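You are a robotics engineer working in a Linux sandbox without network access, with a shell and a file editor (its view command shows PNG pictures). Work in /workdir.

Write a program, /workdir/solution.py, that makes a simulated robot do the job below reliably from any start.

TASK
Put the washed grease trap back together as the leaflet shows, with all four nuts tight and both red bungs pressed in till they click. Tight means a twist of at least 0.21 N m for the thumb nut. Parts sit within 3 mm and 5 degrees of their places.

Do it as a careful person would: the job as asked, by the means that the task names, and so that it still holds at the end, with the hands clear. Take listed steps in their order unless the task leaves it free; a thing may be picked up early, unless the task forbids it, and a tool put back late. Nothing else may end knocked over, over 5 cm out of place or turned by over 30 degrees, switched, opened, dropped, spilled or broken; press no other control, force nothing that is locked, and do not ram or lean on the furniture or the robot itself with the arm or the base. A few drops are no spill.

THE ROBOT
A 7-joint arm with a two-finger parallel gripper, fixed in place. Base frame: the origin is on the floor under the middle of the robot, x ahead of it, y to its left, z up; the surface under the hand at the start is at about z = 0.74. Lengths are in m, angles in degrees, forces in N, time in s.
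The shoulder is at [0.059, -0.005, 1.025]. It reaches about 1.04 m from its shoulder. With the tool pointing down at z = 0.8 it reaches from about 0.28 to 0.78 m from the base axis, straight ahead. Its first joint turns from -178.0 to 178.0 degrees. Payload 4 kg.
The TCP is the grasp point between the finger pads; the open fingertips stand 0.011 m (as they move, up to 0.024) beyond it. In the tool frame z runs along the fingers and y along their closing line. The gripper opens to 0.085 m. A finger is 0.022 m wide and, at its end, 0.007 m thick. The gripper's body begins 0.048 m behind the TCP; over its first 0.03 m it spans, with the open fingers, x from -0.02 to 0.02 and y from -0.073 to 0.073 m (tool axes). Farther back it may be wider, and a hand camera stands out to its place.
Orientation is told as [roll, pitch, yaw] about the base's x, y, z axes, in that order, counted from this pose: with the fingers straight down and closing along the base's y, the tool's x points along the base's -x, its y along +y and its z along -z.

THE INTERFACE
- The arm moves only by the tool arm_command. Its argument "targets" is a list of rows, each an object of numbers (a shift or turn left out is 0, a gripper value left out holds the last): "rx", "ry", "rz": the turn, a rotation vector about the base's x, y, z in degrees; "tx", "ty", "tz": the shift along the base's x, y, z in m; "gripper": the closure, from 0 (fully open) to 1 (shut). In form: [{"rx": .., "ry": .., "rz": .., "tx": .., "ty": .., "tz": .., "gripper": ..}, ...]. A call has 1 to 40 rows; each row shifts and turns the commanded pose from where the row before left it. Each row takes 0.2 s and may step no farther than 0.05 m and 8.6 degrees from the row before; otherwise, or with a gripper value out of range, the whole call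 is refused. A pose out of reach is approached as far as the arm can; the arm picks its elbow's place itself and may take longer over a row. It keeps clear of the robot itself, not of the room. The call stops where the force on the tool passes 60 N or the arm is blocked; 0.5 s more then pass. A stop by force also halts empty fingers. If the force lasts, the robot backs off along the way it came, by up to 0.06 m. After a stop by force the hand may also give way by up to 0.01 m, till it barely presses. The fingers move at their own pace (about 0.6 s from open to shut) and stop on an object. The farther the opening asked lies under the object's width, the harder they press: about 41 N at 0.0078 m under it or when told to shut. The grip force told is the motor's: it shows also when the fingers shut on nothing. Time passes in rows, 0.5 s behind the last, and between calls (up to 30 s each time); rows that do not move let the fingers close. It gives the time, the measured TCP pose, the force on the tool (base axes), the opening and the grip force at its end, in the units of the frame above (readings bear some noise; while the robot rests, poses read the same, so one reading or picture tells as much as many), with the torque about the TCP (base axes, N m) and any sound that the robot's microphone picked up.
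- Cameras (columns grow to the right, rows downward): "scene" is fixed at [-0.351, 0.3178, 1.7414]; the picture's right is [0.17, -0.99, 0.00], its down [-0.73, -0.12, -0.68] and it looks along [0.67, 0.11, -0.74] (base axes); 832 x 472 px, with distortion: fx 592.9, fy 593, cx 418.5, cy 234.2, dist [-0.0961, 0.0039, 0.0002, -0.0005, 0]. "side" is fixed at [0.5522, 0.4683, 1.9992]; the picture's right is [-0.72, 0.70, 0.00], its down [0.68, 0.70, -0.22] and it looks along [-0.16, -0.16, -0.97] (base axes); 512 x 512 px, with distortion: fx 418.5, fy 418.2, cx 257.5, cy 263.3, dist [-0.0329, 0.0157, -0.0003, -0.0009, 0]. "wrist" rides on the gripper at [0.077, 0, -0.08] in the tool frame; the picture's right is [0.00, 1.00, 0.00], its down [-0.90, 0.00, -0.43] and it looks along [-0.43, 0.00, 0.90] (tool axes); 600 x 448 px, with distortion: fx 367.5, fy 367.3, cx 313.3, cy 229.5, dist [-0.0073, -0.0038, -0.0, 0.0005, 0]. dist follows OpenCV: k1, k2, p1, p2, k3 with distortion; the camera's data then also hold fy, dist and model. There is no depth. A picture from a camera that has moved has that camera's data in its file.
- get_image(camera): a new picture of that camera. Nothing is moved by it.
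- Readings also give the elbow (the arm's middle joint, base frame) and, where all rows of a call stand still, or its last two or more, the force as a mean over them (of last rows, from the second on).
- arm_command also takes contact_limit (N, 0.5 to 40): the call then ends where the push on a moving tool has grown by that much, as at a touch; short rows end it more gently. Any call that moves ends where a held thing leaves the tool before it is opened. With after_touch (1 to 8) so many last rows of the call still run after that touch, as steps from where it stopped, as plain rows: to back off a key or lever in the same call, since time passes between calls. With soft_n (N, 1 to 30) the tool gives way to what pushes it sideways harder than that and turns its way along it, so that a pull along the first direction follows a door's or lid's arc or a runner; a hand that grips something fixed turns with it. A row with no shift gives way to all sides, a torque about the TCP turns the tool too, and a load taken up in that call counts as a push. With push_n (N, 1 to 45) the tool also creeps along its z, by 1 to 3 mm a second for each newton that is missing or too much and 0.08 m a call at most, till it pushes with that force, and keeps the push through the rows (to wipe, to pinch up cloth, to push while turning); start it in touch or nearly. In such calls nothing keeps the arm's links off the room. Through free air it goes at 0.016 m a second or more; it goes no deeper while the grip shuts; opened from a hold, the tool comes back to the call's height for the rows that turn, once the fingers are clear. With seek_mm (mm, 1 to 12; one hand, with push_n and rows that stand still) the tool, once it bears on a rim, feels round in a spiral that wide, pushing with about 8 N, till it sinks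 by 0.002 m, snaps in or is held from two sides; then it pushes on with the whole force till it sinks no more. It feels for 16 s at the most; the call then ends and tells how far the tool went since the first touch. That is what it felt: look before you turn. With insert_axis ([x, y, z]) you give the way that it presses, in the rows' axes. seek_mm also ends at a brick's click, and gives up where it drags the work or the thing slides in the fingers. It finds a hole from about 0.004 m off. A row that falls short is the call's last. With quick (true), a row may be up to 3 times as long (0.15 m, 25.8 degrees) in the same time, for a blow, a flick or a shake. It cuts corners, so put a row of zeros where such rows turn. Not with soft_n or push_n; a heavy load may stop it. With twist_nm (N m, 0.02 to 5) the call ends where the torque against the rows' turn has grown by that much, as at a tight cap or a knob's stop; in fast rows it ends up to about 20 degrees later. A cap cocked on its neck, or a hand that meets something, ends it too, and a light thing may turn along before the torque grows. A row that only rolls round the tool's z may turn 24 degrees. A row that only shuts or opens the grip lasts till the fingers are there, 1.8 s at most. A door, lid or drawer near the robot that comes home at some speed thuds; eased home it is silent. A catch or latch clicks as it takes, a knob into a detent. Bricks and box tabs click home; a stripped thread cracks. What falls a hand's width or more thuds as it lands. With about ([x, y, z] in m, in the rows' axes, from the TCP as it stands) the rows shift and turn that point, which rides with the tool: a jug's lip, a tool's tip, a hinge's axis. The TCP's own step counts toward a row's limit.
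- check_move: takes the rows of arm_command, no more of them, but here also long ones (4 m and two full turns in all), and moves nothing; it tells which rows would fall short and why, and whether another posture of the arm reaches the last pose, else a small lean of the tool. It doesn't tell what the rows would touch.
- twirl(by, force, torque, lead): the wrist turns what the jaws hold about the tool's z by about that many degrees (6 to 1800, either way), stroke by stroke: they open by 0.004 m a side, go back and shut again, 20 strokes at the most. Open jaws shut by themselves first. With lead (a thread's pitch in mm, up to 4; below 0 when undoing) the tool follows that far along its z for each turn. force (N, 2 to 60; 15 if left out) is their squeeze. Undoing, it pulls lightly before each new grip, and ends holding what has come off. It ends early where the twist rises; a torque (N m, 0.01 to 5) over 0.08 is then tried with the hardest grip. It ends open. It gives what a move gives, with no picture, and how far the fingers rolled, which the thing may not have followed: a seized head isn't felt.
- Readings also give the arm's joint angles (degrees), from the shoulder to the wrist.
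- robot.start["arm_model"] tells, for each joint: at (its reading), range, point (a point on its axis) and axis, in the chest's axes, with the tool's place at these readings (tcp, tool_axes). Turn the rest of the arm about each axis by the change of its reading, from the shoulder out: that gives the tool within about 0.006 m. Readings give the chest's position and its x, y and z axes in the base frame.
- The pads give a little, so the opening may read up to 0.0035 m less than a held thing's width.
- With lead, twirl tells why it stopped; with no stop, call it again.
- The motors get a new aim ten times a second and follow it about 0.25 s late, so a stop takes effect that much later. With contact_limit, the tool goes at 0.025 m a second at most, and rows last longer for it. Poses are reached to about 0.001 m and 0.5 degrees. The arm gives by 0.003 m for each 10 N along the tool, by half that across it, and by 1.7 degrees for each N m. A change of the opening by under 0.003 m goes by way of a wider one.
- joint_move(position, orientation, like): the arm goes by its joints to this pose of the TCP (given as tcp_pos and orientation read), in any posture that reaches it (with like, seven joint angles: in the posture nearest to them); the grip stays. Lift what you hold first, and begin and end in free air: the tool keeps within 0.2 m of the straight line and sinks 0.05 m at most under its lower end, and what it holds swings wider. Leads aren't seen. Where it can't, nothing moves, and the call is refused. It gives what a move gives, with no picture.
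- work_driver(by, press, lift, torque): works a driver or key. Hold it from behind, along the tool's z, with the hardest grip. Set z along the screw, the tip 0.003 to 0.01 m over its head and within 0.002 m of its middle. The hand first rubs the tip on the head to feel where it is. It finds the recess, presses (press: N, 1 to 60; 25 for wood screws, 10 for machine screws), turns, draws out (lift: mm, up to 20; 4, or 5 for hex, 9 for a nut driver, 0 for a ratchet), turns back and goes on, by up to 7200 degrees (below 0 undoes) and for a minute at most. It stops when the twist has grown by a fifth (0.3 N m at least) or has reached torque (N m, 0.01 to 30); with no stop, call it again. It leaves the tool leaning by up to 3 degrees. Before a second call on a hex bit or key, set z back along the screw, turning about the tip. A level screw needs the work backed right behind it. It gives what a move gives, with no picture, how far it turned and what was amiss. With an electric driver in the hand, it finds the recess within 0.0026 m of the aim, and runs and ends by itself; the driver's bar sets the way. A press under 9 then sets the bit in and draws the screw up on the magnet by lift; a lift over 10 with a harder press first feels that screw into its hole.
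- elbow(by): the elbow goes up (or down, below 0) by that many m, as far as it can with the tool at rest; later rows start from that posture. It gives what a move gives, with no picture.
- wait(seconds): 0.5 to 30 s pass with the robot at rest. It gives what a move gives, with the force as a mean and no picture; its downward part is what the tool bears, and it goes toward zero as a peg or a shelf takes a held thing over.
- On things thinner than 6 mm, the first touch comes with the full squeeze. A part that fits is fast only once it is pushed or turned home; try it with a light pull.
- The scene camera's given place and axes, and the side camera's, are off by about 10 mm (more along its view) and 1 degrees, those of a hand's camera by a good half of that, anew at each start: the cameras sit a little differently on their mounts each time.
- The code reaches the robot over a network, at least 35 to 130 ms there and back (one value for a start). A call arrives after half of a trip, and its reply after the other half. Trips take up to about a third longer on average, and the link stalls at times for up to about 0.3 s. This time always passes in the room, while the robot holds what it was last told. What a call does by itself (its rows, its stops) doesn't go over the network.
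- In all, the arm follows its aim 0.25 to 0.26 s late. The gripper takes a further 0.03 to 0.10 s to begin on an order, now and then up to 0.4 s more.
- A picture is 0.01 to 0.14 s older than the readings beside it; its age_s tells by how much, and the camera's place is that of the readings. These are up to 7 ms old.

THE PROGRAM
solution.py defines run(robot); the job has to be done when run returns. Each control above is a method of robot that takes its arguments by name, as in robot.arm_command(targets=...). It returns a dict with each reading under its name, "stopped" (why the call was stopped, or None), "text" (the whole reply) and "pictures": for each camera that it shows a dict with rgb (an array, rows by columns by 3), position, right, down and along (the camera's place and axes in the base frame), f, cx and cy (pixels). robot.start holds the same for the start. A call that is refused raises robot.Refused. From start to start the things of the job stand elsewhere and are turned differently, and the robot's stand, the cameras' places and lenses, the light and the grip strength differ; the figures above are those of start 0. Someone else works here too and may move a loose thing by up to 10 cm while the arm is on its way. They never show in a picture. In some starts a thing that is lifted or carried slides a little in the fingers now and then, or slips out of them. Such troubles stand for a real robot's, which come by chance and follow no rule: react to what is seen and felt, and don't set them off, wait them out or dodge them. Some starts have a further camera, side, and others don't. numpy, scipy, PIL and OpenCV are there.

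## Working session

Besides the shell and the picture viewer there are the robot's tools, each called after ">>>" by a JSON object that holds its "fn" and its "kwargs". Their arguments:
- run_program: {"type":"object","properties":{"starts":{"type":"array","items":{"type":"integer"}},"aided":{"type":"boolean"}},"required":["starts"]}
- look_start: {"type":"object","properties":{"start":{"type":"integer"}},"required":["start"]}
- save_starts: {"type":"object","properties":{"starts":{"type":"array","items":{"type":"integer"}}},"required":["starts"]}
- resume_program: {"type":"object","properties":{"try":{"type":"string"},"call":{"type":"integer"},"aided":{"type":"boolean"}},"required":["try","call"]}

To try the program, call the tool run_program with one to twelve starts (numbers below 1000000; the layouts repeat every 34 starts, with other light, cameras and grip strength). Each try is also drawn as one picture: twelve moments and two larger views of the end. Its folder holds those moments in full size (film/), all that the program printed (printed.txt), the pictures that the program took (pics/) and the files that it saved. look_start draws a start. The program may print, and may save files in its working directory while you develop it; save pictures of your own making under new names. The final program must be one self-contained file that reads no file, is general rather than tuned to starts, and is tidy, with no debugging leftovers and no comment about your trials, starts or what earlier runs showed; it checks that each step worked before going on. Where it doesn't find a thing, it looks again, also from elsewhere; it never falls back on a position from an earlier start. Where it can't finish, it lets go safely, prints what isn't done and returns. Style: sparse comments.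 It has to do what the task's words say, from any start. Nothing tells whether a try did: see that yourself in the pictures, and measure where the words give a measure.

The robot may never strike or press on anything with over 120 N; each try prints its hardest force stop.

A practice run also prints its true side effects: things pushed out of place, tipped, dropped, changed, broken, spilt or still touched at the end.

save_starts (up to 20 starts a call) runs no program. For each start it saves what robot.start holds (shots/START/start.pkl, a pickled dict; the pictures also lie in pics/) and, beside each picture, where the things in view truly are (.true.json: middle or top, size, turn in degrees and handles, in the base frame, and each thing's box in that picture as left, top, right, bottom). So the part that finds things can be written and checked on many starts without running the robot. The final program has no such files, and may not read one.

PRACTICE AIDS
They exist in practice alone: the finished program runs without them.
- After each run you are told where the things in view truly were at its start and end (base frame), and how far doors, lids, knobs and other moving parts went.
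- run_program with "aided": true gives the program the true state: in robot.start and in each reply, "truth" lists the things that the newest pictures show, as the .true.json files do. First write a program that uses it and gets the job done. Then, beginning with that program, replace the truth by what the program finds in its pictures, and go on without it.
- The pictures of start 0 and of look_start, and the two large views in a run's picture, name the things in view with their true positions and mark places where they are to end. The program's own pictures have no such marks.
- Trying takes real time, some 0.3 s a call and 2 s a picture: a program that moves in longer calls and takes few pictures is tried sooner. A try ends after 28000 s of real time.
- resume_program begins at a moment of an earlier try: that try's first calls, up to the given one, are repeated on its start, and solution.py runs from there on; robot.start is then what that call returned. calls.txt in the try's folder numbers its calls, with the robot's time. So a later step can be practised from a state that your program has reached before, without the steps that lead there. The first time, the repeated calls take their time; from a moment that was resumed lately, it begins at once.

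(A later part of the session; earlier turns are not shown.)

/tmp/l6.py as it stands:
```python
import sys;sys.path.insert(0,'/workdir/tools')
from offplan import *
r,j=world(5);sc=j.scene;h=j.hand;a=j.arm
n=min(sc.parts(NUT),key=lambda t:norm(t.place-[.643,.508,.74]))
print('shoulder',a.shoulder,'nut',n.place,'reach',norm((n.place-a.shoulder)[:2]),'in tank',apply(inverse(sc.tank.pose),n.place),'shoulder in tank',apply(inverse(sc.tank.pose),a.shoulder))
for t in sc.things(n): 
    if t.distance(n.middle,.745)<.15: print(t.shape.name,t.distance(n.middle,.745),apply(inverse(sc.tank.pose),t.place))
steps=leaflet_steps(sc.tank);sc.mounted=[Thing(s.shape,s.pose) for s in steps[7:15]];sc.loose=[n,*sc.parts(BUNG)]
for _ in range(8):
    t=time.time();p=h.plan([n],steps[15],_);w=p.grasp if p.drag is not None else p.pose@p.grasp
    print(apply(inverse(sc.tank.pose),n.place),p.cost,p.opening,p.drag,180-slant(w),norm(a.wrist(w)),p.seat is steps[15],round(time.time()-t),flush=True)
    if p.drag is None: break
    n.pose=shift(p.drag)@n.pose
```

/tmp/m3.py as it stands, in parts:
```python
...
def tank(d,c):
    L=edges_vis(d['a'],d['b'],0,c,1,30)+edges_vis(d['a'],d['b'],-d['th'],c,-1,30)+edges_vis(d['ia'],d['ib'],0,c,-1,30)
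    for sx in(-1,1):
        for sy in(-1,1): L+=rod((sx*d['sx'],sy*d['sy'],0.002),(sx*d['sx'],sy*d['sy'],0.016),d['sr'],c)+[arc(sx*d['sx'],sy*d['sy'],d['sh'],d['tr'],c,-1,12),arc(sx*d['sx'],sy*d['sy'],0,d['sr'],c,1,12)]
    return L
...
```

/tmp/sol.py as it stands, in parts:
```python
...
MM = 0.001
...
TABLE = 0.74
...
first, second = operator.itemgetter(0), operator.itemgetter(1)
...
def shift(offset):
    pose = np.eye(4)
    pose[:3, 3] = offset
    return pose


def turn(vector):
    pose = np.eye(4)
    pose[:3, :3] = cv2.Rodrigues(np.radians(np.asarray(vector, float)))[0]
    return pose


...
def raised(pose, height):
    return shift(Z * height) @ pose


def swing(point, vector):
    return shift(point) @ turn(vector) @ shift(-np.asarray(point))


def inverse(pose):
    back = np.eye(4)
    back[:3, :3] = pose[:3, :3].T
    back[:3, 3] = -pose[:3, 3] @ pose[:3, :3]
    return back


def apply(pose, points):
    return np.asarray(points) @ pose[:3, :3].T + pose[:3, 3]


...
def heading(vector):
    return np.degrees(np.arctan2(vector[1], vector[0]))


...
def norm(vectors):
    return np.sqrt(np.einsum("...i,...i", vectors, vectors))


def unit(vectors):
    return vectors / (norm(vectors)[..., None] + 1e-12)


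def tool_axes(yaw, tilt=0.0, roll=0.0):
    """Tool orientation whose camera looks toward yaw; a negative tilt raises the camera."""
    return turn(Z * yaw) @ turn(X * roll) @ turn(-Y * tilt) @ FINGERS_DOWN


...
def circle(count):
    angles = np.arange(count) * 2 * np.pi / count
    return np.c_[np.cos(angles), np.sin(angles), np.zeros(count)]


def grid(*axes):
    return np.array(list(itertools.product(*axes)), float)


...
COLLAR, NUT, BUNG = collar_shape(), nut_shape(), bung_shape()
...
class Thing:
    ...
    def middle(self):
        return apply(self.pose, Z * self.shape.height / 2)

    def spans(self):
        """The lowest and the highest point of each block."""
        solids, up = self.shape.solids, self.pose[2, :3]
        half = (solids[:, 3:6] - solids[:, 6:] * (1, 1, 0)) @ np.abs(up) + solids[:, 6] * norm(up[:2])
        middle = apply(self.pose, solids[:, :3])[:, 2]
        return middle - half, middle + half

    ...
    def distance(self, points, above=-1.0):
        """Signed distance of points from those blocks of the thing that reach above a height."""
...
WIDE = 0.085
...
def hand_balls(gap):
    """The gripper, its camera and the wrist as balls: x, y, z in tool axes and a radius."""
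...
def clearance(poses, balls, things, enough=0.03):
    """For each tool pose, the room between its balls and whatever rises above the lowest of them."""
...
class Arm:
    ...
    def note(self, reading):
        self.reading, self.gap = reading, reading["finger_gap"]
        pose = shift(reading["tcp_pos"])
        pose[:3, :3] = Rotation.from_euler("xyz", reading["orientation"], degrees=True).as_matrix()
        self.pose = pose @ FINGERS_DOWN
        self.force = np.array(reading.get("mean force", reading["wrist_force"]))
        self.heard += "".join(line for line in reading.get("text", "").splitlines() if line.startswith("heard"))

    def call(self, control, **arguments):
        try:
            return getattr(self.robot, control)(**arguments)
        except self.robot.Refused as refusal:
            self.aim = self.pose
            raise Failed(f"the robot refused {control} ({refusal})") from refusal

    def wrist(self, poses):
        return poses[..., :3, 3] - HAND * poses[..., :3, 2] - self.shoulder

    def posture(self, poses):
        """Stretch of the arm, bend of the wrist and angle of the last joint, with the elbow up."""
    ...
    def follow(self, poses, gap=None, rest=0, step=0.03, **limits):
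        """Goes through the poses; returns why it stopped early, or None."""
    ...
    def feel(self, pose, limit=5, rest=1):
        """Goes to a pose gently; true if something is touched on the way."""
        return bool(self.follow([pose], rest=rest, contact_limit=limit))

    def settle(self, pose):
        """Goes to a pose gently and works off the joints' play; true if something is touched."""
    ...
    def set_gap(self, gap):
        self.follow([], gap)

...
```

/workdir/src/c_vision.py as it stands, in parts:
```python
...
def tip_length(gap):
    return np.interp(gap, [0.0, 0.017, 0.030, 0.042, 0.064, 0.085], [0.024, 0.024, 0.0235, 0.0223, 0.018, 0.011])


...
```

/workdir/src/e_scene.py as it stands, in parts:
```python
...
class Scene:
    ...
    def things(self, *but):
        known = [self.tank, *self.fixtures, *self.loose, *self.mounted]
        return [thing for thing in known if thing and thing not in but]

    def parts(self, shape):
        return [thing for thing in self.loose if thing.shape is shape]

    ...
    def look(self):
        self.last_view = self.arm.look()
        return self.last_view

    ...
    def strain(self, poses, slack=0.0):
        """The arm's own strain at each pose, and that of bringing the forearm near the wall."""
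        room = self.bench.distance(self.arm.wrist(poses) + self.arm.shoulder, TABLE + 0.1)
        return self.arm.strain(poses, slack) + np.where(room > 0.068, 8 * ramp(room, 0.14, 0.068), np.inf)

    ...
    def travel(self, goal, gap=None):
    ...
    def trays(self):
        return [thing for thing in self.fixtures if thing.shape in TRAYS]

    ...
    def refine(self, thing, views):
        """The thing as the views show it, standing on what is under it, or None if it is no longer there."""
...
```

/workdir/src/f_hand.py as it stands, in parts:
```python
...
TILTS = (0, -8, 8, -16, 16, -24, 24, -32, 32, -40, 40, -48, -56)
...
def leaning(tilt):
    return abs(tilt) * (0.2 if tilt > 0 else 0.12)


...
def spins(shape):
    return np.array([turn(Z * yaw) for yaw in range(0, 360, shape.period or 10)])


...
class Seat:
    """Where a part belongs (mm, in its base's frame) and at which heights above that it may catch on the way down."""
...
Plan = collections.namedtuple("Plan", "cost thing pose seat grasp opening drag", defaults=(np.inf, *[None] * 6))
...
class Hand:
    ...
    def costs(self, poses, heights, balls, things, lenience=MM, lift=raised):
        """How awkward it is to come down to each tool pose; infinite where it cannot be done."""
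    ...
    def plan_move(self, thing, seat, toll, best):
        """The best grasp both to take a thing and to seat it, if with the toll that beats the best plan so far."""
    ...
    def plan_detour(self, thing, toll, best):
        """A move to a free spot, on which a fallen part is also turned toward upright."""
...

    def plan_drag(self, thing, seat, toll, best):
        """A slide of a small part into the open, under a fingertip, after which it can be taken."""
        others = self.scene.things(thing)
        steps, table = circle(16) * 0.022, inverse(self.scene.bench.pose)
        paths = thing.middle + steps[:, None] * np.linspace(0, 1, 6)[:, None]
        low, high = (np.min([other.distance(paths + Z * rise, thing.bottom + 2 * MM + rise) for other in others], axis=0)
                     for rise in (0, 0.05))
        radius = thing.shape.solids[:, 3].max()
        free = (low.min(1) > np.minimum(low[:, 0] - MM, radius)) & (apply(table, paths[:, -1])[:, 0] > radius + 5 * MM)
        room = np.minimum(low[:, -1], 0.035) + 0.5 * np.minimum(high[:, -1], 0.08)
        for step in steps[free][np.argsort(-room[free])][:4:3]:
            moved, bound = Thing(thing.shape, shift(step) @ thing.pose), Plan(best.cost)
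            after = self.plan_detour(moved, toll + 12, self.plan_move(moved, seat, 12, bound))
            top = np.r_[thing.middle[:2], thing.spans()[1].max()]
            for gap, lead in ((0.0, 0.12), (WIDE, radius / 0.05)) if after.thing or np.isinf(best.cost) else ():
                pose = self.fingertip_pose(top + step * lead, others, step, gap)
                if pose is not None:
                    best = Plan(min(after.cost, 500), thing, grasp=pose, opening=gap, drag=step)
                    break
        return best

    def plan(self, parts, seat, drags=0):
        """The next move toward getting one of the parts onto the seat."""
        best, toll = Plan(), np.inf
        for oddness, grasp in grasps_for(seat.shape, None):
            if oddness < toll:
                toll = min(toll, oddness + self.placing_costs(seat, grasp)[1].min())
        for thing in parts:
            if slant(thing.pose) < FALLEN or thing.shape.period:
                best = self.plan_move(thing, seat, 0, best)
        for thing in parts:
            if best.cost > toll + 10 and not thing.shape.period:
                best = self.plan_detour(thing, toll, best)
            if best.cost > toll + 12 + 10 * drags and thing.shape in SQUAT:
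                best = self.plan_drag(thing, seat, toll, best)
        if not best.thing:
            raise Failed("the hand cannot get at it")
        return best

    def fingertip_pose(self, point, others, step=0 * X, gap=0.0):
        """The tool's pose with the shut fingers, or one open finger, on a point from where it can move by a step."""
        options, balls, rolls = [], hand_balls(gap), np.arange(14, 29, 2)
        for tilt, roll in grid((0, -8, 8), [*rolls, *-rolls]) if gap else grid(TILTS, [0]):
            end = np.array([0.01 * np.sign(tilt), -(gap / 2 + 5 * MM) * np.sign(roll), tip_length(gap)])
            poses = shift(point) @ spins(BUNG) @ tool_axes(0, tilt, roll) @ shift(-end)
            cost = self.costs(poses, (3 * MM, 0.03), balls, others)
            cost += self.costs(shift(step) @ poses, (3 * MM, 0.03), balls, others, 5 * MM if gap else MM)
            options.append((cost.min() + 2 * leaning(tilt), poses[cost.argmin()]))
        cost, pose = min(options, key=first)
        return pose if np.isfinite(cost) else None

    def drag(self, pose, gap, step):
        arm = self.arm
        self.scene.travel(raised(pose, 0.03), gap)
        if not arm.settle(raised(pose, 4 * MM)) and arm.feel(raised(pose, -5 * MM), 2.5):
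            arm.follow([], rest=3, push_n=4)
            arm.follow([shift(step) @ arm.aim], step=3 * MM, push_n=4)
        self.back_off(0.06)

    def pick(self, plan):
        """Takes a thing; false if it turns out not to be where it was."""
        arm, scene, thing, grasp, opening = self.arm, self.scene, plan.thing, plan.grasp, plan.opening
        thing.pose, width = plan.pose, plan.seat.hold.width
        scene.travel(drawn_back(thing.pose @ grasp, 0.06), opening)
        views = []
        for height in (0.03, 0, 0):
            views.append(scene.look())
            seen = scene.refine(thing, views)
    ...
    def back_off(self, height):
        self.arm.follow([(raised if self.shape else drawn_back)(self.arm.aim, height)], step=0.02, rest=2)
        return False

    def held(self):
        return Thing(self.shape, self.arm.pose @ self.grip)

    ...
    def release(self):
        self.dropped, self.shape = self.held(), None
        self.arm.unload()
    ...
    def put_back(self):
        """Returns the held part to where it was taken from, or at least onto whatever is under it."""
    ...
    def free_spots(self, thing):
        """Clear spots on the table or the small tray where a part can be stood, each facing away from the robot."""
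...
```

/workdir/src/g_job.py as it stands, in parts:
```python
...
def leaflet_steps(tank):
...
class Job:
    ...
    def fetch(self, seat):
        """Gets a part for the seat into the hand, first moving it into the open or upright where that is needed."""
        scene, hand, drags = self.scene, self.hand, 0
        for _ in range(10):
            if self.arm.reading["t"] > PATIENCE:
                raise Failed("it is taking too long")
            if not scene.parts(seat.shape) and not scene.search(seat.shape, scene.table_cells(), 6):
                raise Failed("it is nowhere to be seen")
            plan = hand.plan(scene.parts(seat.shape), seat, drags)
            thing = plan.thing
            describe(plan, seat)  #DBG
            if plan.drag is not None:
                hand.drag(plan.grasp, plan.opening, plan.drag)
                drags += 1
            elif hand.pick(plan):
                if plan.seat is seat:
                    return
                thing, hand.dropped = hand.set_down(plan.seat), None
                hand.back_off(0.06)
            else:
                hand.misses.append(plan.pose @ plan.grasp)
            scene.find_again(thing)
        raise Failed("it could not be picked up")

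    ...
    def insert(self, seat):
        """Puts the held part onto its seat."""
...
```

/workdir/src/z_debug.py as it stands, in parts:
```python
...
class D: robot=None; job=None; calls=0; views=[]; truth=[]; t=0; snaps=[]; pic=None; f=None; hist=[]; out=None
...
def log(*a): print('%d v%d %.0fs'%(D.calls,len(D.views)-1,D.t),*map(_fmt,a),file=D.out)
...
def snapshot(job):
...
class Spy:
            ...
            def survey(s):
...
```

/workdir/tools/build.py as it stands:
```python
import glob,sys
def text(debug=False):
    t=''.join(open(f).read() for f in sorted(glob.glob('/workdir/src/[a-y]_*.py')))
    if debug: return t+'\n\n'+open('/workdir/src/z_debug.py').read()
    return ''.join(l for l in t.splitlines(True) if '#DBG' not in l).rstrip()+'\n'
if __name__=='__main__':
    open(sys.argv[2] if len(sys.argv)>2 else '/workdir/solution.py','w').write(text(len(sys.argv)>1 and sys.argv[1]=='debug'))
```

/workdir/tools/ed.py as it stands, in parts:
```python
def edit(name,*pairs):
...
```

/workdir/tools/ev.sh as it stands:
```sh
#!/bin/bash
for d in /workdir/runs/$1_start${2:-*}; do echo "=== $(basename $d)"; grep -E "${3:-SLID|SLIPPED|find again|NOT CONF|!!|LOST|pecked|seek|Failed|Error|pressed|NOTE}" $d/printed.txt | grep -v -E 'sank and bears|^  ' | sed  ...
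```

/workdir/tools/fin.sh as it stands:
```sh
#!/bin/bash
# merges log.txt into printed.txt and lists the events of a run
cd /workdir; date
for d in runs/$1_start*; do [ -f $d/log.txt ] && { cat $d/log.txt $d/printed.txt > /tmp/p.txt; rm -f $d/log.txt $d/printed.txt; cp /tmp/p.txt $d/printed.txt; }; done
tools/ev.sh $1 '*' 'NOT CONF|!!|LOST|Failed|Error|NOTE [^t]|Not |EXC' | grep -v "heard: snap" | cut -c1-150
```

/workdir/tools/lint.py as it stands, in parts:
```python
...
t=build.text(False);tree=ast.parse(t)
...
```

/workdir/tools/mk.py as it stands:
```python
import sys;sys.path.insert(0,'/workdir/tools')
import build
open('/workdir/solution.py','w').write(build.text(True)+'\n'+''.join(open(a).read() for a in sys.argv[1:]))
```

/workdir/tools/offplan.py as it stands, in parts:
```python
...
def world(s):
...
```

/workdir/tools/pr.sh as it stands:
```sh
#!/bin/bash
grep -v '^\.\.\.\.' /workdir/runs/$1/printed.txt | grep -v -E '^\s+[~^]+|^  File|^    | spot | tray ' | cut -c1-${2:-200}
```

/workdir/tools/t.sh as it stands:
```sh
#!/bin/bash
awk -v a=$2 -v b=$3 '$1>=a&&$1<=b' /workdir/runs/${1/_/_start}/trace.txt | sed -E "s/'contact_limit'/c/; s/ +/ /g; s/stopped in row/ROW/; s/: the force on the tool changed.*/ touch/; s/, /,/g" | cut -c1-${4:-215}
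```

```bash
cd /workdir && export OMP_NUM_THREADS=1 OPENBLAS_NUM_THREADS=1 && cp -r src v/src_030 && cat tools/ed.py && cat > /tmp/e1.py <<'E'
import sys;sys.path.insert(0,'/workdir/tools')
from ed import edit
edit('f_', ('    def plan_drag(self', '    def plan(self, parts'), '''    def drag_steps(self, thing, length):
        """The ways in which a part is free to slide by a length, those toward the most room first."""
        others, steps, table = self.scene.things(thing), circle(16) * length, inverse(self.scene.bench.pose)
        paths = thing.middle + steps[:, None] * np.linspace(0, 1, 6)[:, None]
        low, high = (np.min([other.distance(paths + Z * rise, thing.bottom + 2 * MM + rise) for other in others], 0)
                     for rise in (0, 0.05))
        radius = thing.shape.solids[:, 3].max()
        free = low.min(1) > np.minimum(low[:, 0] - MM, radius)
        free &= apply(table, paths[:, -1])[:, 0] > radius + 5 * MM
        room = np.minimum(low[:, -1], 0.035) + 0.5 * np.minimum(high[:, -1], 0.08)
        return steps[free][np.argsort(-room[free])]

    def plan_drag(self, thing, seat, toll, best):
        """A slide of a small part into the open, under the shut fingers or, failing all else, under an open one."""
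        others, top = self.scene.things(thing), np.r_[thing.middle[:2], thing.spans()[1].max()]
        for step in self.drag_steps(thing, 0.022)[:4:3]:
            moved = Thing(thing.shape, shift(step) @ thing.pose)
            after = self.plan_detour(moved, toll + 12, self.plan_move(moved, seat, 12, Plan(best.cost)))
            pose = self.fingertip_pose(top + step * 0.12, others, step) if after.thing or not best.thing else None
            if pose is not None:
                best = Plan(min(after.cost, 500), thing, grasp=pose, opening=0.0, drag=step)
        for step in self.drag_steps(thing, 0.05)[:8]:
            pose = None if best.thing else self.fingertip_pose(top, others, step, WIDE)
            if pose is not None:
                best = Plan(500, thing, grasp=pose, opening=WIDE, drag=step)
        return best

''',
('    def fingertip_pose(self', '    def pick(self'), '''    def fingertip_pose(self, point, others, step=0 * X, gap=0.0):
        """The tool's pose with the shut fingers on a point, or the edge of an open one, from where it can step on."""
        options, balls, rolls = [], hand_balls(gap), np.arange(14, 29, 2)
        for tilt, roll in grid([0], [*rolls, *-rolls]) if gap else grid(TILTS, [0]):
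            end = np.array([0.01 * np.sign(tilt), -(gap / 2 + 10.5 * MM) * np.sign(roll), tip_length(gap)])
            poses = shift(point) @ spins(BUNG) @ tool_axes(0, tilt, roll) @ shift(-end)
            if gap:
                poses = poses[np.abs(poses[:, :3, 0] @ unit(step)) > 0.91]
            cost = self.costs(poses, (3 * MM, 0.03), balls, others)
            cost += self.costs(shift(step) @ poses, (3 * MM, 0.03), balls, others, 7 * MM if gap else MM)
            options.append((cost.min() + 2 * leaning(tilt), poses[cost.argmin()]))
        cost, pose = min(options, key=first)
        return pose if np.isfinite(cost) else None

    def drag(self, plan):
        arm, scene, pose = self.arm, self.scene, plan.grasp
        scene.travel(raised(pose, 0.03), plan.opening)
        seen = plan.opening and scene.refine(plan.thing, [scene.look()])
        if seen:
            pose = shift(seen.middle - plan.thing.middle) @ pose
        if not arm.settle(raised(pose, 4 * MM)) and arm.feel(raised(pose, -6 * MM), 2.5):
            arm.follow([], rest=3, push_n=4)
            arm.follow([shift(plan.drag) @ arm.aim], step=3 * MM, push_n=4)
        self.back_off(0.06)

''')
edit('g_', 'hand.drag(plan.grasp, plan.opening, plan.drag)', 'hand.drag(plan)')
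E
python3 /tmp/e1.py && timeout 550 python3 /tmp/l6.py
```

```text
def edit(name,*pairs):
    import glob
    p=glob.glob(f'/workdir/src/{name}*')[0];t=open(p).read()
    for a,b in zip(pairs[::2],pairs[1::2]):
        if isinstance(a,tuple):
            assert t.count(a[0])==1,(name,a[0],t.count(a[0]));i=t.index(a[0]);j=t.index(a[1],i+len(a[0])) if a[1] else len(t);t=t[:i]+b+t[j:]
        else:
            assert t.count(a)==1,(name,a,t.count(a));t=t.replace(a,b)
    open(p,'w').write(t)
shoulder [0.06  0.    1.025] nut [0.643 0.508 0.74 ] reach 0.7736092147768945 in tank [0.072 0.125 0.   ] shoulder in tank [ 0.011 -0.647  0.284]
tank 0.04785370138772237 [-0.  0.  0.]
leaflet 0.09576054942934391 [0.085 0.231 0.005]Traceback (most recent call last):
  File "/tmp/l6.py", line 10, in <module>
    t=time.time();p=h.plan([n],steps[15],_);w=p.grasp if p.drag is not None else p.pose@p.grasp
                    ~~~~~~^^^^^^^^^^^^^^^^^
  File "/workdir/src/f_hand.py", line 253, in plan
    raise Failed("the hand cannot get at it")
lib.Failed: the hand cannot get at it
```

```bash
cd /workdir && export OMP_NUM_THREADS=1 OPENBLAS_NUM_THREADS=1 && cat > /tmp/l8.py <<'E'
import sys;sys.path.insert(0,'/workdir/tools')
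from offplan import *
r,j=world(5);sc=j.scene;h=j.hand;a=j.arm
n=min(sc.parts(NUT),key=lambda t:norm(t.place-[.643,.508,.74]))
steps=leaflet_steps(sc.tank);sc.mounted=[Thing(s.shape,s.pose) for s in steps[7:15]];sc.loose=[n]
others=sc.things(n)
top=np.r_[n.middle[:2],n.spans()[1].max()]
print([round(heading(s)) for s in h.drag_steps(n,.05)])
for gap in (.085,):
 for lead in (.0105,.012,.014):
  res=[]
  for yaw in range(0,360,10):
    for tilt in (-8,-4,0,4,8):
      for roll in [*range(12,26),*range(-25,-11)]:
        for ex in (-.006,0,.006):
            p=shift(top)@turn(Z*yaw)@tool_axes(0,tilt,roll)@shift(-np.array([ex,-(gap/2+lead)*np.sign(roll),tip_length(gap)]))
            if a.strain(p,.005)<np.inf: res.append((clearance([raised(p,.003)],hand_balls(gap),others)[0]*1000,yaw,tilt,roll,ex*1000,norm(a.wrist(p))*1000))
  res.sort(reverse=True);print(gap,lead);print(np.array(res[:5]));print(np.array([x for x in res if x[2]==0 and x[4]==0][:6]))
E
python3 /tmp/l8.py
```

```text
[0, 23, 90, 45, 112, 68, -23, 135, -45, 158, -67]
0.085 0.0105
[[  4.229 320.      4.     16.      0.    735.454]
 [  4.229 140.     -4.    -16.      0.    735.454]
 [  4.082 270.      4.     24.     -6.    735.893]
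 [  4.06  140.     -4.    -16.      6.    734.764]
 [  4.06  320.      4.     16.     -6.    734.764]]
[[  2.967 320.      0.     17.      0.    733.031]
 [  2.967 140.      0.    -17.      0.    733.031]
 [  2.808 310.      0.     17.      0.    732.483]
 [  2.808 130.      0.    -17.      0.    732.483]
 [  1.872 330.      0.     17.      0.    734.94 ]
 [  1.872 150.      0.    -17.      0.    734.94 ]]
0.085 0.012
[[  4.991 140.     -8.    -16.      6.    734.336]
 [  4.991 320.      8.     16.     -6.    734.336]
 [  4.87  300.      4.     18.     -6.    735.755]
 [  4.87  120.     -4.    -18.      6.    735.755]
 [  4.715 150.     -8.    -15.     -6.    735.273]]
[[  3.906 320.      0.     17.      0.    734.474]
 [  3.906 140.      0.    -17.      0.    734.474]
 [  3.802 310.      0.     17.      0.    733.945]
 [  3.802 130.      0.    -17.      0.    733.945]
 [  3.176 300.      0.     17.      0.    734.746]
 [  3.176 120.      0.    -17.      0.    734.746]]
0.085 0.014
[[  5.632 310.      8.     18.     -6.    733.882]
 [  5.632 130.     -8.    -18.      6.    733.882]
 [  5.542 290.      8.     22.     -6.    734.79 ]
 [  5.536 300.      8.     20.     -6.    733.131]
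 [  5.536 120.     -8.    -20.      6.    733.131]]
[[  4.829 310.      0.     17.      0.    735.894]
 [  4.829 130.      0.    -17.      0.    735.894]
 [  4.176 320.      0.     18.      0.    730.804]
 [  4.176 140.      0.    -18.      0.    730.804]
 [  4.068 130.      0.    -18.      0.    730.225]
 [  4.068 310.      0.     18.      0.    730.225]]
```

```bash
cd /workdir && export OMP_NUM_THREADS=1 OPENBLAS_NUM_THREADS=1 && head -7 /tmp/l8.py > /tmp/l9.py && cat >> /tmp/l9.py <<'E'
gap=.085
for lead in (.0105,.012):
  for yaw,roll in ((310,17),(320,17),(310,18),(320,18),(130,-17),(140,-17),(300,18)):
    p=shift(top)@turn(Z*yaw)@tool_axes(0,0,roll)@shift(-np.array([0,-(gap/2+lead)*np.sign(roll),tip_length(gap)]))
    print(lead,yaw,roll,clearance([raised(p,z) for z in (.003,.015,.03)],hand_balls(gap),others)*1000,a.posture(p),h.costs(p[None],(.003,.03),hand_balls(gap),others),[h.costs(shift(apply(turn(Z*d),X*.05))@p[None],(.003,.03),hand_balls(gap),others,.007) for d in (112,-23)])
E
python3 /tmp/l9.py
```

```text
0.0105 310 17 [ 2.808 -2.488 -0.518] (np.float64(0.7324826251613002), np.float64(71.62260903030078), np.float64(88.85441411327827)) [inf] [array([inf]), array([9.568])]
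0.0105 320 17 [ 2.967 -2.344 -0.396] (np.float64(0.7330311748804795), np.float64(72.49330701242555), np.float64(99.96390459021492)) [inf] [array([inf]), array([9.849])]
0.0105 310 18 [ 1.093 -3.871 -1.996] (np.float64(0.7268278593463092), np.float64(66.17335487191501), np.float64(88.80819196452478)) [inf] [array([inf]), array([8.985])]
0.0105 320 18 [ 1.249 -3.73  -1.878] (np.float64(0.7274527685975947), np.float64(66.82149960160183), np.float64(100.37387253478649)) [inf] [array([inf]), array([9.288])]
0.0105 130 -17 [ 2.808 -2.488 -0.518] (np.float64(0.7324826251613001), np.float64(71.6226090303007), np.float64(-91.14558588672173)) [inf] [array([inf]), array([9.503])]
0.0105 140 -17 [ 2.967 -2.344 -0.396] (np.float64(0.7330311748804795), np.float64(72.49330701242555), np.float64(-80.03609540978508)) [inf] [array([inf]), array([9.488])]
0.0105 300 18 [ 0.134 -4.571 -2.569] (np.float64(0.7277746415957909), np.float64(67.16077623317237), np.float64(77.2763278528277)) [inf] [array([27.975]), array([9.005])]
0.012 310 17 [ 3.802 -1.064  0.927] (np.float64(0.7339446656944216), np.float64(73.58678602789735), np.float64(88.86860580721691)) [37.045] [array([inf]), array([9.555])]
0.012 320 17 [ 3.906 -0.917  1.053] (np.float64(0.7344738760816784), np.float64(74.86327213658608), np.float64(99.82037360426736)) [36.926] [array([inf]), array([9.953])]
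0.012 310 18 [ 2.513 -2.481 -0.555] (np.float64(0.7282836534603353), np.float64(67.13105808679309), np.float64(88.8172344520122)) [inf] [array([inf]), array([8.971])]
0.012 320 18 [ 2.671 -2.337 -0.432] (np.float64(0.7288890283051553), np.float64(67.80445198876527), np.float64(100.2942803961561)) [inf] [array([inf]), array([9.269])]
0.012 130 -17 [ 3.802 -1.064  0.927] (np.float64(0.7339446656944215), np.float64(73.58678602789702), np.float64(-91.13139419278309)) [37.075] [array([inf]), array([9.49])]
0.012 140 -17 [ 3.906 -0.917  1.053] (np.float64(0.7344738760816782), np.float64(74.86327213658564), np.float64(-80.17962639573261)) [36.658] [array([inf]), array([9.591])]
0.012 300 18 [ 1.508 -3.229 -1.18 ] (np.float64(0.7292008464159487), np.float64(68.15849975673521), np.float64(77.37462705983116)) [inf] [array([33.282]), array([8.996])]
```

```bash
cd /workdir && export OMP_NUM_THREADS=1 OPENBLAS_NUM_THREADS=1 && cat > /tmp/e1.py <<'E'
import sys;sys.path.insert(0,'/workdir/tools')
from ed import edit
edit('f_', 'options, balls, rolls = [], hand_balls(gap), np.arange(14, 29, 2)', 'options, balls, rolls, heights = [], hand_balls(gap), np.arange(14, 25), (3 * MM, 0.03)[:1 if gap else 2]',
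'cost = self.costs(poses, (3 * MM, 0.03), balls, others)','cost = self.costs(poses, heights, balls, others)',
'@ poses, (3 * MM, 0.03), balls','@ poses, heights, balls',
'scene.travel(raised(pose, 0.03), plan.opening)','scene.travel(shift(Z * 0.024 + 0.2 * (pose[:3, 3] - plan.thing.middle)) @ pose, plan.opening)')
E
python3 /tmp/e1.py && timeout 550 python3 /tmp/l6.py
```

```text
shoulder [0.06  0.    1.025] nut [0.643 0.508 0.74 ] reach 0.7736092147768945 in tank [0.072 0.125 0.   ] shoulder in tank [ 0.011 -0.647  0.284]
tank 0.04785370138772237 [-0.  0.  0.]
leaflet 0.09576054942934391 [0.085 0.231 0.005]
[0.072 0.125 0.   ] 500 0.085 [-0.019  0.046  0.   ] 17.0 0.7354946818644452 False 49
[0.026 0.144 0.   ] 500 0.085 [ 0.035 -0.035  0.   ] 24.0 0.7132836400151593 False 44
[0.076 0.144 0.   ] 500 0.085 [ 0.046 -0.019  0.   ] 24.0 0.7136001107603338 False 38Traceback (most recent call last):
  File "/tmp/l6.py", line 10, in <module>
    t=time.time();p=h.plan([n],steps[15],_);w=p.grasp if p.drag is not None else p.pose@p.grasp
                    ~~~~~~^^^^^^^^^^^^^^^^^
  File "/workdir/src/f_hand.py", line 253, in plan
    raise Failed("the hand cannot get at it")
lib.Failed: the hand cannot get at it
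```

```bash
cd /workdir && export OMP_NUM_THREADS=1 OPENBLAS_NUM_THREADS=1 && head -7 /tmp/l8.py > /tmp/l9.py && cat >> /tmp/l9.py <<'E'
spot=h.free_spots(n)[0];seat=Seat(NUT,spot,0,0,0,[20])
xs=(-.05,0,.05,.1,.15,.2,.25)
print(xs)
for y in eval(sys.argv[1]):
    row=[]
    for x in xs:
        n.pose=sc.tank.pose@shift((x,y,0));row.append(h.plan_move(n,seat,0,Plan(60)).cost)
    print(y,np.round(row),flush=True)
E
timeout 500 python3 /tmp/l9.py .125,.145 > /tmp/o1 & timeout 500 python3 /tmp/l9.py .16,.175; wait; cat /tmp/o1
```

```text
(-0.05, 0, 0.05, 0.1, 0.15, 0.2, 0.25)
0.16 [60. 60. 60. 60. 60.  7.  6.]
0.175 [60. 37. 31. 29. 14.  7.  6.]
(-0.05, 0, 0.05, 0.1, 0.15, 0.2, 0.25)
0.125 [60. 60. 60. 60. 60.  9.  5.]
0.145 [60. 60. 60. 60. 60.  9.  5.]
```

```bash
cd /workdir && export OMP_NUM_THREADS=1 OPENBLAS_NUM_THREADS=1 && cat > /tmp/e1.py <<'E'
import sys;sys.path.insert(0,'/workdir/tools')
from ed import edit
edit('f_', '''        for step in self.drag_steps(thing, 0.05)[:8]:
            pose = None if best.thing else self.fingertip_pose(top, others, step, WIDE)
''','''        for step in self.drag_steps(thing, 0.135) / 3:
            worthwhile = not best.thing and self.fingertip_pose(top + 3 * step, others) is not None
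            pose = self.fingertip_pose(top, others, step, WIDE) if worthwhile else None
''')
E
python3 /tmp/e1.py && timeout 550 python3 /tmp/l6.py
```

```text
shoulder [0.06  0.    1.025] nut [0.643 0.508 0.74 ] reach 0.7736092147768945 in tank [0.072 0.125 0.   ] shoulder in tank [ 0.011 -0.647  0.284]
tank 0.04785370138772237 [-0.  0.  0.]
leaflet 0.09576054942934391 [0.085 0.231 0.005]
[0.072 0.125 0.   ] 500 0.085 [ 0.032 -0.032  0.   ] 17.0 0.7330311748804795 False 50
[0.117 0.124 0.   ] 500 0.085 [ 0.032 -0.032  0.   ] 18.000000000000114 0.7312634991681687 False 48
[0.162 0.124 0.   ] 66.85982583895556 0.0 [0.02  0.008 0.   ] 56.0 0.6767921500377024 False 34
[0.171 0.144 0.   ] 38.07380508986111 0.0345 None 56.0 0.7206035786271614 False 8
```

```bash
cd /workdir && export OMP_NUM_THREADS=1 OPENBLAS_NUM_THREADS=1 && cat > tools/exp_wedge.py <<'E'
def _tr(word, p):
    D.job.scene.look()
    c = min((t for t in D.truth if word in t['name']), key=lambda t: norm(p - t['centre']), default=None)
    return c and (apply(inverse(D.job.scene.bench.pose), c['centre']) / MM, c['tilt'])
def _assemble(self):
    s, h, a = self.scene, self.hand, self.arm
    s.survey(); self.steps = steps = leaflet_steps(s.tank); snapshot(self)
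    far = max(s.parts(NUT), key=lambda t: norm(t.place - a.shoulder))
    parts = s.parts
    if norm((far.place - a.shoulder)[:2]) > 0.75:
        near = [t for t in parts(NUT) if t is not far]
        s.parts = lambda shape: [t for t in parts(shape) if t not in near]
        self.fetch(steps[15]); log('got it', h.held()); h.put_back(); h.release(); h.back_off(.06)
        return
    c = min(s.parts(COLLAR), key=lambda t: min(tr.distance(t.middle, TABLE + 0.008) for tr in s.trays()))
    s.parts = lambda shape: [t for t in parts(shape) if norm(t.place - c.place) < .02]
    try:
        self.fetch(steps[8]); log('free?')
    except Stuck:
        log('stuck')
    a.least_gap = -1; home = a.aim
    log(home[:3,3], _tr('collar', c.middle))
    for i in range(12):
        a.follow([raised(a.aim, 4 * MM)], rest=2)
        log(i, 'pull', a.force, a.gap / MM, _tr('collar', c.middle))
        for k in range(2):
            if i >= 6:
                a.follow([swing(a.aim[:3, 3], Z * t) @ a.aim for t in (3, -3, 3, -3, 3, -3, 3, -3, 3, -3, 3, -3, 0)], rest=2)
            else:
                a.note(a.call("wait", seconds=3))
            log(i, '    ', a.force, a.gap / MM, _tr('collar', c.middle))
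        if abs(a.force[2]) < .5 and a.gap > .016:
            a.follow([raised(a.aim, 6 * MM)], rest=3); log('more', a.force, a.gap / MM, _tr('collar', c.middle))
            if abs(a.force[2]) < .6 and a.gap > .016: break
        a.set_gap(0.028); a.settle(home); log(i, 'open', _tr('collar', c.middle)); a.set_gap(0.0085)
    h.back_off(0.08); log(_tr('collar', c.middle))
Job.assemble = _assemble
E
python3 tools/mk.py tools/exp_wedge.py && python3 tools/lint.py | tail -20
```

```text
shadow hy .Shape.frame
shadow hy .Shape.block
shadow hy .tray_shape
undefined self .Scene.top
unused def run
unused run
lines 2293 long [1086, 1097, 1320, 1487, 1996, 2006, 2032, 2036, 2174]
```

>>> {"fn": "run_program", "kwargs": {"starts": [5,33], "aided": true}}

```text
start 5: the program ran to its end; ended at 355 s after 110 calls; force stops 0; side effects: none; picture: runs/031_start5/film.png
truly, at the start (base frame, m): grease trap tank middle [0.504, 0.47, 0.808], turned -44.0 degrees; strainer basket middle [0.66, 0.15, 0.794], turned -128.0 degrees; slotted black baffle middle [0.721, 0.251, 0.795], turned 45.0 degrees; blue weir baffle middle [0.687, 0.218, 0.795], turned 45.0 degrees; orange outlet baffle middle [0.755, 0.285, 0.795], turned 45.0 degrees; enzyme cartridge middle [0.842, 0.197, 0.788], turned -148.0 degrees; white standpipe middle [0.891, 0.117, 0.773], turned -86.0 degrees; grey trap bell middle [0.721, -0.02, 0.773], turned -41.0 degrees; grease trap lid middle [0.154, 0.713, 0.776], turned -31.0 degrees; nylon collar middle [0.282, 0.395, 0.748], turned 160.0 degrees; nylon collar middle [0.497, 0.289, 0.748], turned -7.0 degrees; nylon collar middle [0.25, 0.432, 0.748], turned 139.0 degrees; nylon collar middle [0.383, 0.209, 0.744], turned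 172.0 degrees; thumb nut middle [0.302, 0.455, 0.751], turned -157.0 degrees; thumb nut middle [0.444, 0.35, 0.751], turned -50.0 degrees; thumb nut middle [0.643, 0.508, 0.747], turned 24.0 degrees
truly, at the end (base frame, m): grease trap tank middle [0.499, 0.454, 0.808], turned -52.0 degrees; strainer basket middle [0.66, 0.15, 0.794], turned -128.0 degrees; slotted black baffle middle [0.721, 0.251, 0.795], turned 45.0 degrees; blue weir baffle middle [0.687, 0.218, 0.795], turned 45.0 degrees; orange outlet baffle middle [0.755, 0.285, 0.795], turned 45.0 degrees; enzyme cartridge middle [0.842, 0.197, 0.788], turned -148.0 degrees; white standpipe middle [0.891, 0.117, 0.773], turned -86.0 degrees; grey trap bell middle [0.721, -0.02, 0.773], turned -41.0 degrees; grease trap lid middle [0.154, 0.713, 0.776], turned -31.0 degrees; nylon collar middle [0.282, 0.395, 0.748], turned 160.0 degrees; nylon collar middle [0.497, 0.289, 0.748], turned -7.0 degrees; nylon collar middle [0.25, 0.432, 0.748], turned 139.0 degrees; nylon collar middle [0.383, 0.209, 0.744], turned 172.0 degrees; thumb nut middle [0.302, 0.455, 0.751], turned -157.0 degrees; thumb nut middle [0.444, 0.35, 0.751], turned -50.0 degrees; thumb nut middle [0.759, 0.44, 0.747], turned 23.0 degrees
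The grease trap is back together.
110 v32 355s END left 18 real 389 cpu 199

start 33: the program ran to its end; ended at 89 s after 36 calls; force stops 0; side effects: none; picture: runs/031_start33/film.png
truly, at the start (base frame, m): grease trap tank middle [0.427, 0.496, 0.808], turned -42.0 degrees; strainer basket middle [0.546, 0.218, 0.794], turned 45.0 degrees; slotted black baffle middle [0.636, 0.313, 0.795], turned 45.0 degrees; blue weir baffle middle [0.603, 0.279, 0.795], turned 45.0 degrees; orange outlet baffle middle [0.67, 0.347, 0.795], turned 45.0 degrees; enzyme cartridge middle [0.605, -0.002, 0.784], turned -13.0 degrees; white standpipe middle [0.695, 0.187, 0.777], turned -4.0 degrees; grey trap bell middle [0.502, 0.154, 0.777], turned -133.0 degrees; grease trap lid middle [0.198, 0.847, 0.777], turned 27.0 degrees; nylon collar middle [0.282, 0.302, 0.749], turned -45.0 degrees; nylon collar middle [0.263, 0.405, 0.748], turned 180.0 degrees; nylon collar middle [0.146, 0.37, 0.744], turned 149.0 degrees; nylon collar middle [0.44, 0.103, 0.744], turned 143.0 degrees; thumb nut middle [0.297, 0.343, 0.751], turned 45.0 degrees; thumb nut middle [0.272, 0.46, 0.751], turned 112.0 degrees; thumb nut middle [0.165, 0.457, 0.751], turned 107.0 degrees
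truly, at the end (base frame, m): grease trap tank middle [0.427, 0.496, 0.808], turned -42.0 degrees; strainer basket middle [0.546, 0.218, 0.794], turned 45.0 degrees; slotted black baffle middle [0.636, 0.313, 0.795], turned 45.0 degrees; blue weir baffle middle [0.603, 0.279, 0.795], turned 45.0 degrees; orange outlet baffle middle [0.67, 0.347, 0.795], turned 45.0 degrees; enzyme cartridge middle [0.605, -0.002, 0.784], turned -13.0 degrees; white standpipe middle [0.695, 0.187, 0.777], turned -4.0 degrees; grey trap bell middle [0.502, 0.154, 0.777], turned -133.0 degrees; grease trap lid middle [0.198, 0.847, 0.777], turned 27.0 degrees; nylon collar middle [0.284, 0.304, 0.749], turned -45.0 degrees; nylon collar middle [0.264, 0.407, 0.748], turned 180.0 degrees; nylon collar middle [0.146, 0.37, 0.744], turned 149.0 degrees; nylon collar middle [0.44, 0.103, 0.744], turned 143.0 degrees; thumb nut middle [0.298, 0.345, 0.751], turned 44.0 degrees; thumb nut middle [0.273, 0.462, 0.751], turned 112.0 degrees; thumb nut middle [0.167, 0.458, 0.751], turned 107.0 degrees
Not done (it slipped out of the fingers). Still to fit: standpipe, cartridge, bell, orange baffle, blue baffle, black baffle, basket, lid, collar, collar, collar, collar, nut, nut, nut, nut, bung, bung.
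36 v14 89s END left 18 real 82.6 cpu 26.1
```

```bash
cd /workdir && bash tools/fin.sh 031 >/dev/null; bash tools/pr.sh 031_start5 | tail -32; python3 tools/moved.py 031; bash tools/pr.sh 031_start33 | tail; bash tools/t.sh 031_33 30 36
```

```text
37 v15 148s refine nut [-0.325 -0.113 0.055] 1.31 0.78 <err -0.7 -0.1 0.9 t0>
42 v15 156s find again nut
46 v17 162s likeliest nut 2 0.703 [0.643 0.508 0.748] 1.31 <err -0.4 -0.1 0.9 t0>
46 v17 162s examine [0.643 0.508 0.748]
46 v17 162s likeliest nut 2 0.707 [0.643 0.508 0.748] 0.000 <err -0.4 -0.2 1.0 t0>
46 v17 162s NOTE chosen DRAG 500 [31.8 -31.8 0.000] [0.643 0.508 0.748] 0.000
48 v18 196s refine nut [-0.264 0.053 -0.316] 0.000 0.809 <err -0.6 -0.1 0.7 t0>
53 v18 207s find again nut
57 v20 212s likeliest nut 2 0.634 [0.677 0.479 0.748] 0.000 <err 0.1 0.4 1.3 t0>
57 v20 212s examine [0.677 0.479 0.748]
57 v20 212s likeliest nut 2 0.635 [0.677 0.479 0.748] 1.45 <err 0.0 0.4 0.8 t0>
57 v20 212s NOTE chosen DRAG 500 [31.8 -31.8 0.000] [0.677 0.479 0.748] 1.45
59 v21 247s refine nut [-0.332 0.090 0.139] 1.45 0.747 <err -0.3 0.5 0.9 t0>
68 v21 262s find again nut
72 v23 269s likeliest nut 2 0.722 [0.713 0.451 0.749] 0.000 <err -0.3 -0.2 2.3 t0>
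72 v23 269s examine [0.713 0.451 0.749]
72 v23 269s likeliest nut 2 0.759 [0.712 0.451 0.749] 2.24 <err -0.5 -0.2 2.4 t0>
72 v23 269s NOTE chosen DRAG 500 [41.6 -17.2 0.000] [0.712 0.451 0.749] 2.24
74 v24 299s refine nut [-0.273 -0.164 -1.41] 2.24 0.701 <err -0.8 -0.4 1.0 t0>
83 v24 314s find again nut
87 v26 320s likeliest nut 2 0.655 [0.759 0.438 0.747] 0.000 <err 0.1 0.5 0.1 t0>
87 v26 320s examine [0.759 0.438 0.747]
90 v27 325s likeliest nut 2 0.67 [0.759 0.438 0.747] 0.000 <err 0.1 0.5 -0.0 t0>
90 v27 325s chosen 11.7 tilt -24 [5.95 0.000 27.8] 45.5 [0.759 0.438 0.747] 0.000
92 v28 331s refine nut [-0.249 -0.289 0.72] 0.000 0.791 <err -0.1 0.2 0.7 t0>
94 v29 333s refine nut [-0.165 -0.073 0.000] 0.000 0.735 <err -0.3 0.1 0.7 t0>
96 v30 335s refine nut [-0.14 0.018 0.000] 0.000 0.692 <err -0.4 0.1 0.7 t0>
99 v31 338s grip 27.1 28.5 40 <err 0.1 -0.1 -0.3 t0>
101 v31 340s got it <err 0.2 -0.2 -0.0 t0>
104 v32 344s in hand [-0.008 0.026 -0.005] 0.001 0.84 0.84 <err -0.3 -0.2 0.7 t0>
The grease trap is back together.
110 v32 355s END left 18 real 389 cpu 199
031_start33 
031_start5 31:[-1 -3  0 -1] 42:[-1 -3  0 -2] 53:[-1 -4  0 -2] 54:[-2 -6  0 -3]
24 v10 49s bench [0.788 0.708 0.63] [0.21 0.283 0.74] 45
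24 v10 49s leaflet [0.68 0.32 0.802 0.33 0.263 0.257]
24 v10 49s chosen 17.3 tilt 0 [3 0.000 25.3] 35.5 [0.283 0.303 0.75] 0.000
26 v11 76s refine collar [0.618 -0.67 -1.2] 0.000 0.753 <err 1.2 -0.2 -0.3 t0>
28 v12 79s refine collar [-0.030 -0.096 0.000] 0.000 0.703 <err 1.1 -0.2 -0.3 t0>
30 v13 81s refine collar [0.007 -0.121 0.000] 0.000 0.585 <err 1.1 -0.4 -0.3 t0>
32 v14 82s grip 18.1 34.2 31 <err 1.1 -0.4 -0.3 t0>
35 v14 85s !!  stopped in row 1: the held thing left the tool; the commanded pose is now the measured one [-0.8 0.000 -0.3] 9
Not done (it slipped out of the fingers). Still to fit: standpipe, cartridge, bell, orange baffle, blue baffle, black baffle, basket, lid, collar, collar, collar, collar, nut, nut, nut, nut, bung, bun
36 v14 89s END left 18 real 82.6 cpu 26.1
31 82.2 n1 p[0.2855,0.2992,0.7698] miss[ 0.1 -0.2 0.3] [-0.1 0.1 -0. ] F[-0.11 0.14 0.38] T[-0.04,-0.02,-0.01] g18.1/34 j[ 39 38 -19 119 26 27 57] 
33 83.5 n1 {c: 9} p[0.2852,0.2993,0.7817] miss[-0.2 -0.1 0.2] [-0.1 0.1 0.1] F[ 1.2 0.5 -4.8] T[-0.1,0.12,0.04] g18.1/35 j[ 38 36 -20 119 25 29 58] 
35 85.4 n3 p[0.2855,0.2994,0.7822] miss[ 0.1 -0. -39.3] [0. 0.1 0.1] F[-0.8 0. -0.3] T[0.01,0.0,0.0] g9.0/0 j[ 39 36 -19 119 24 29 59] ROW 1: the held thing left the tool; the commanded pose is now the measured one
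36 88.8 n14 p[0.2844,0.2988,1.0402] miss[-1.1 -0.6 0.2] [-0.1 -0.1 0. ] F[ 0.01 0.05 -0.01] T[0.02,0.01,-0.02] g9.0/0 j[ 27 12 -32 96 7 74 75] 
```

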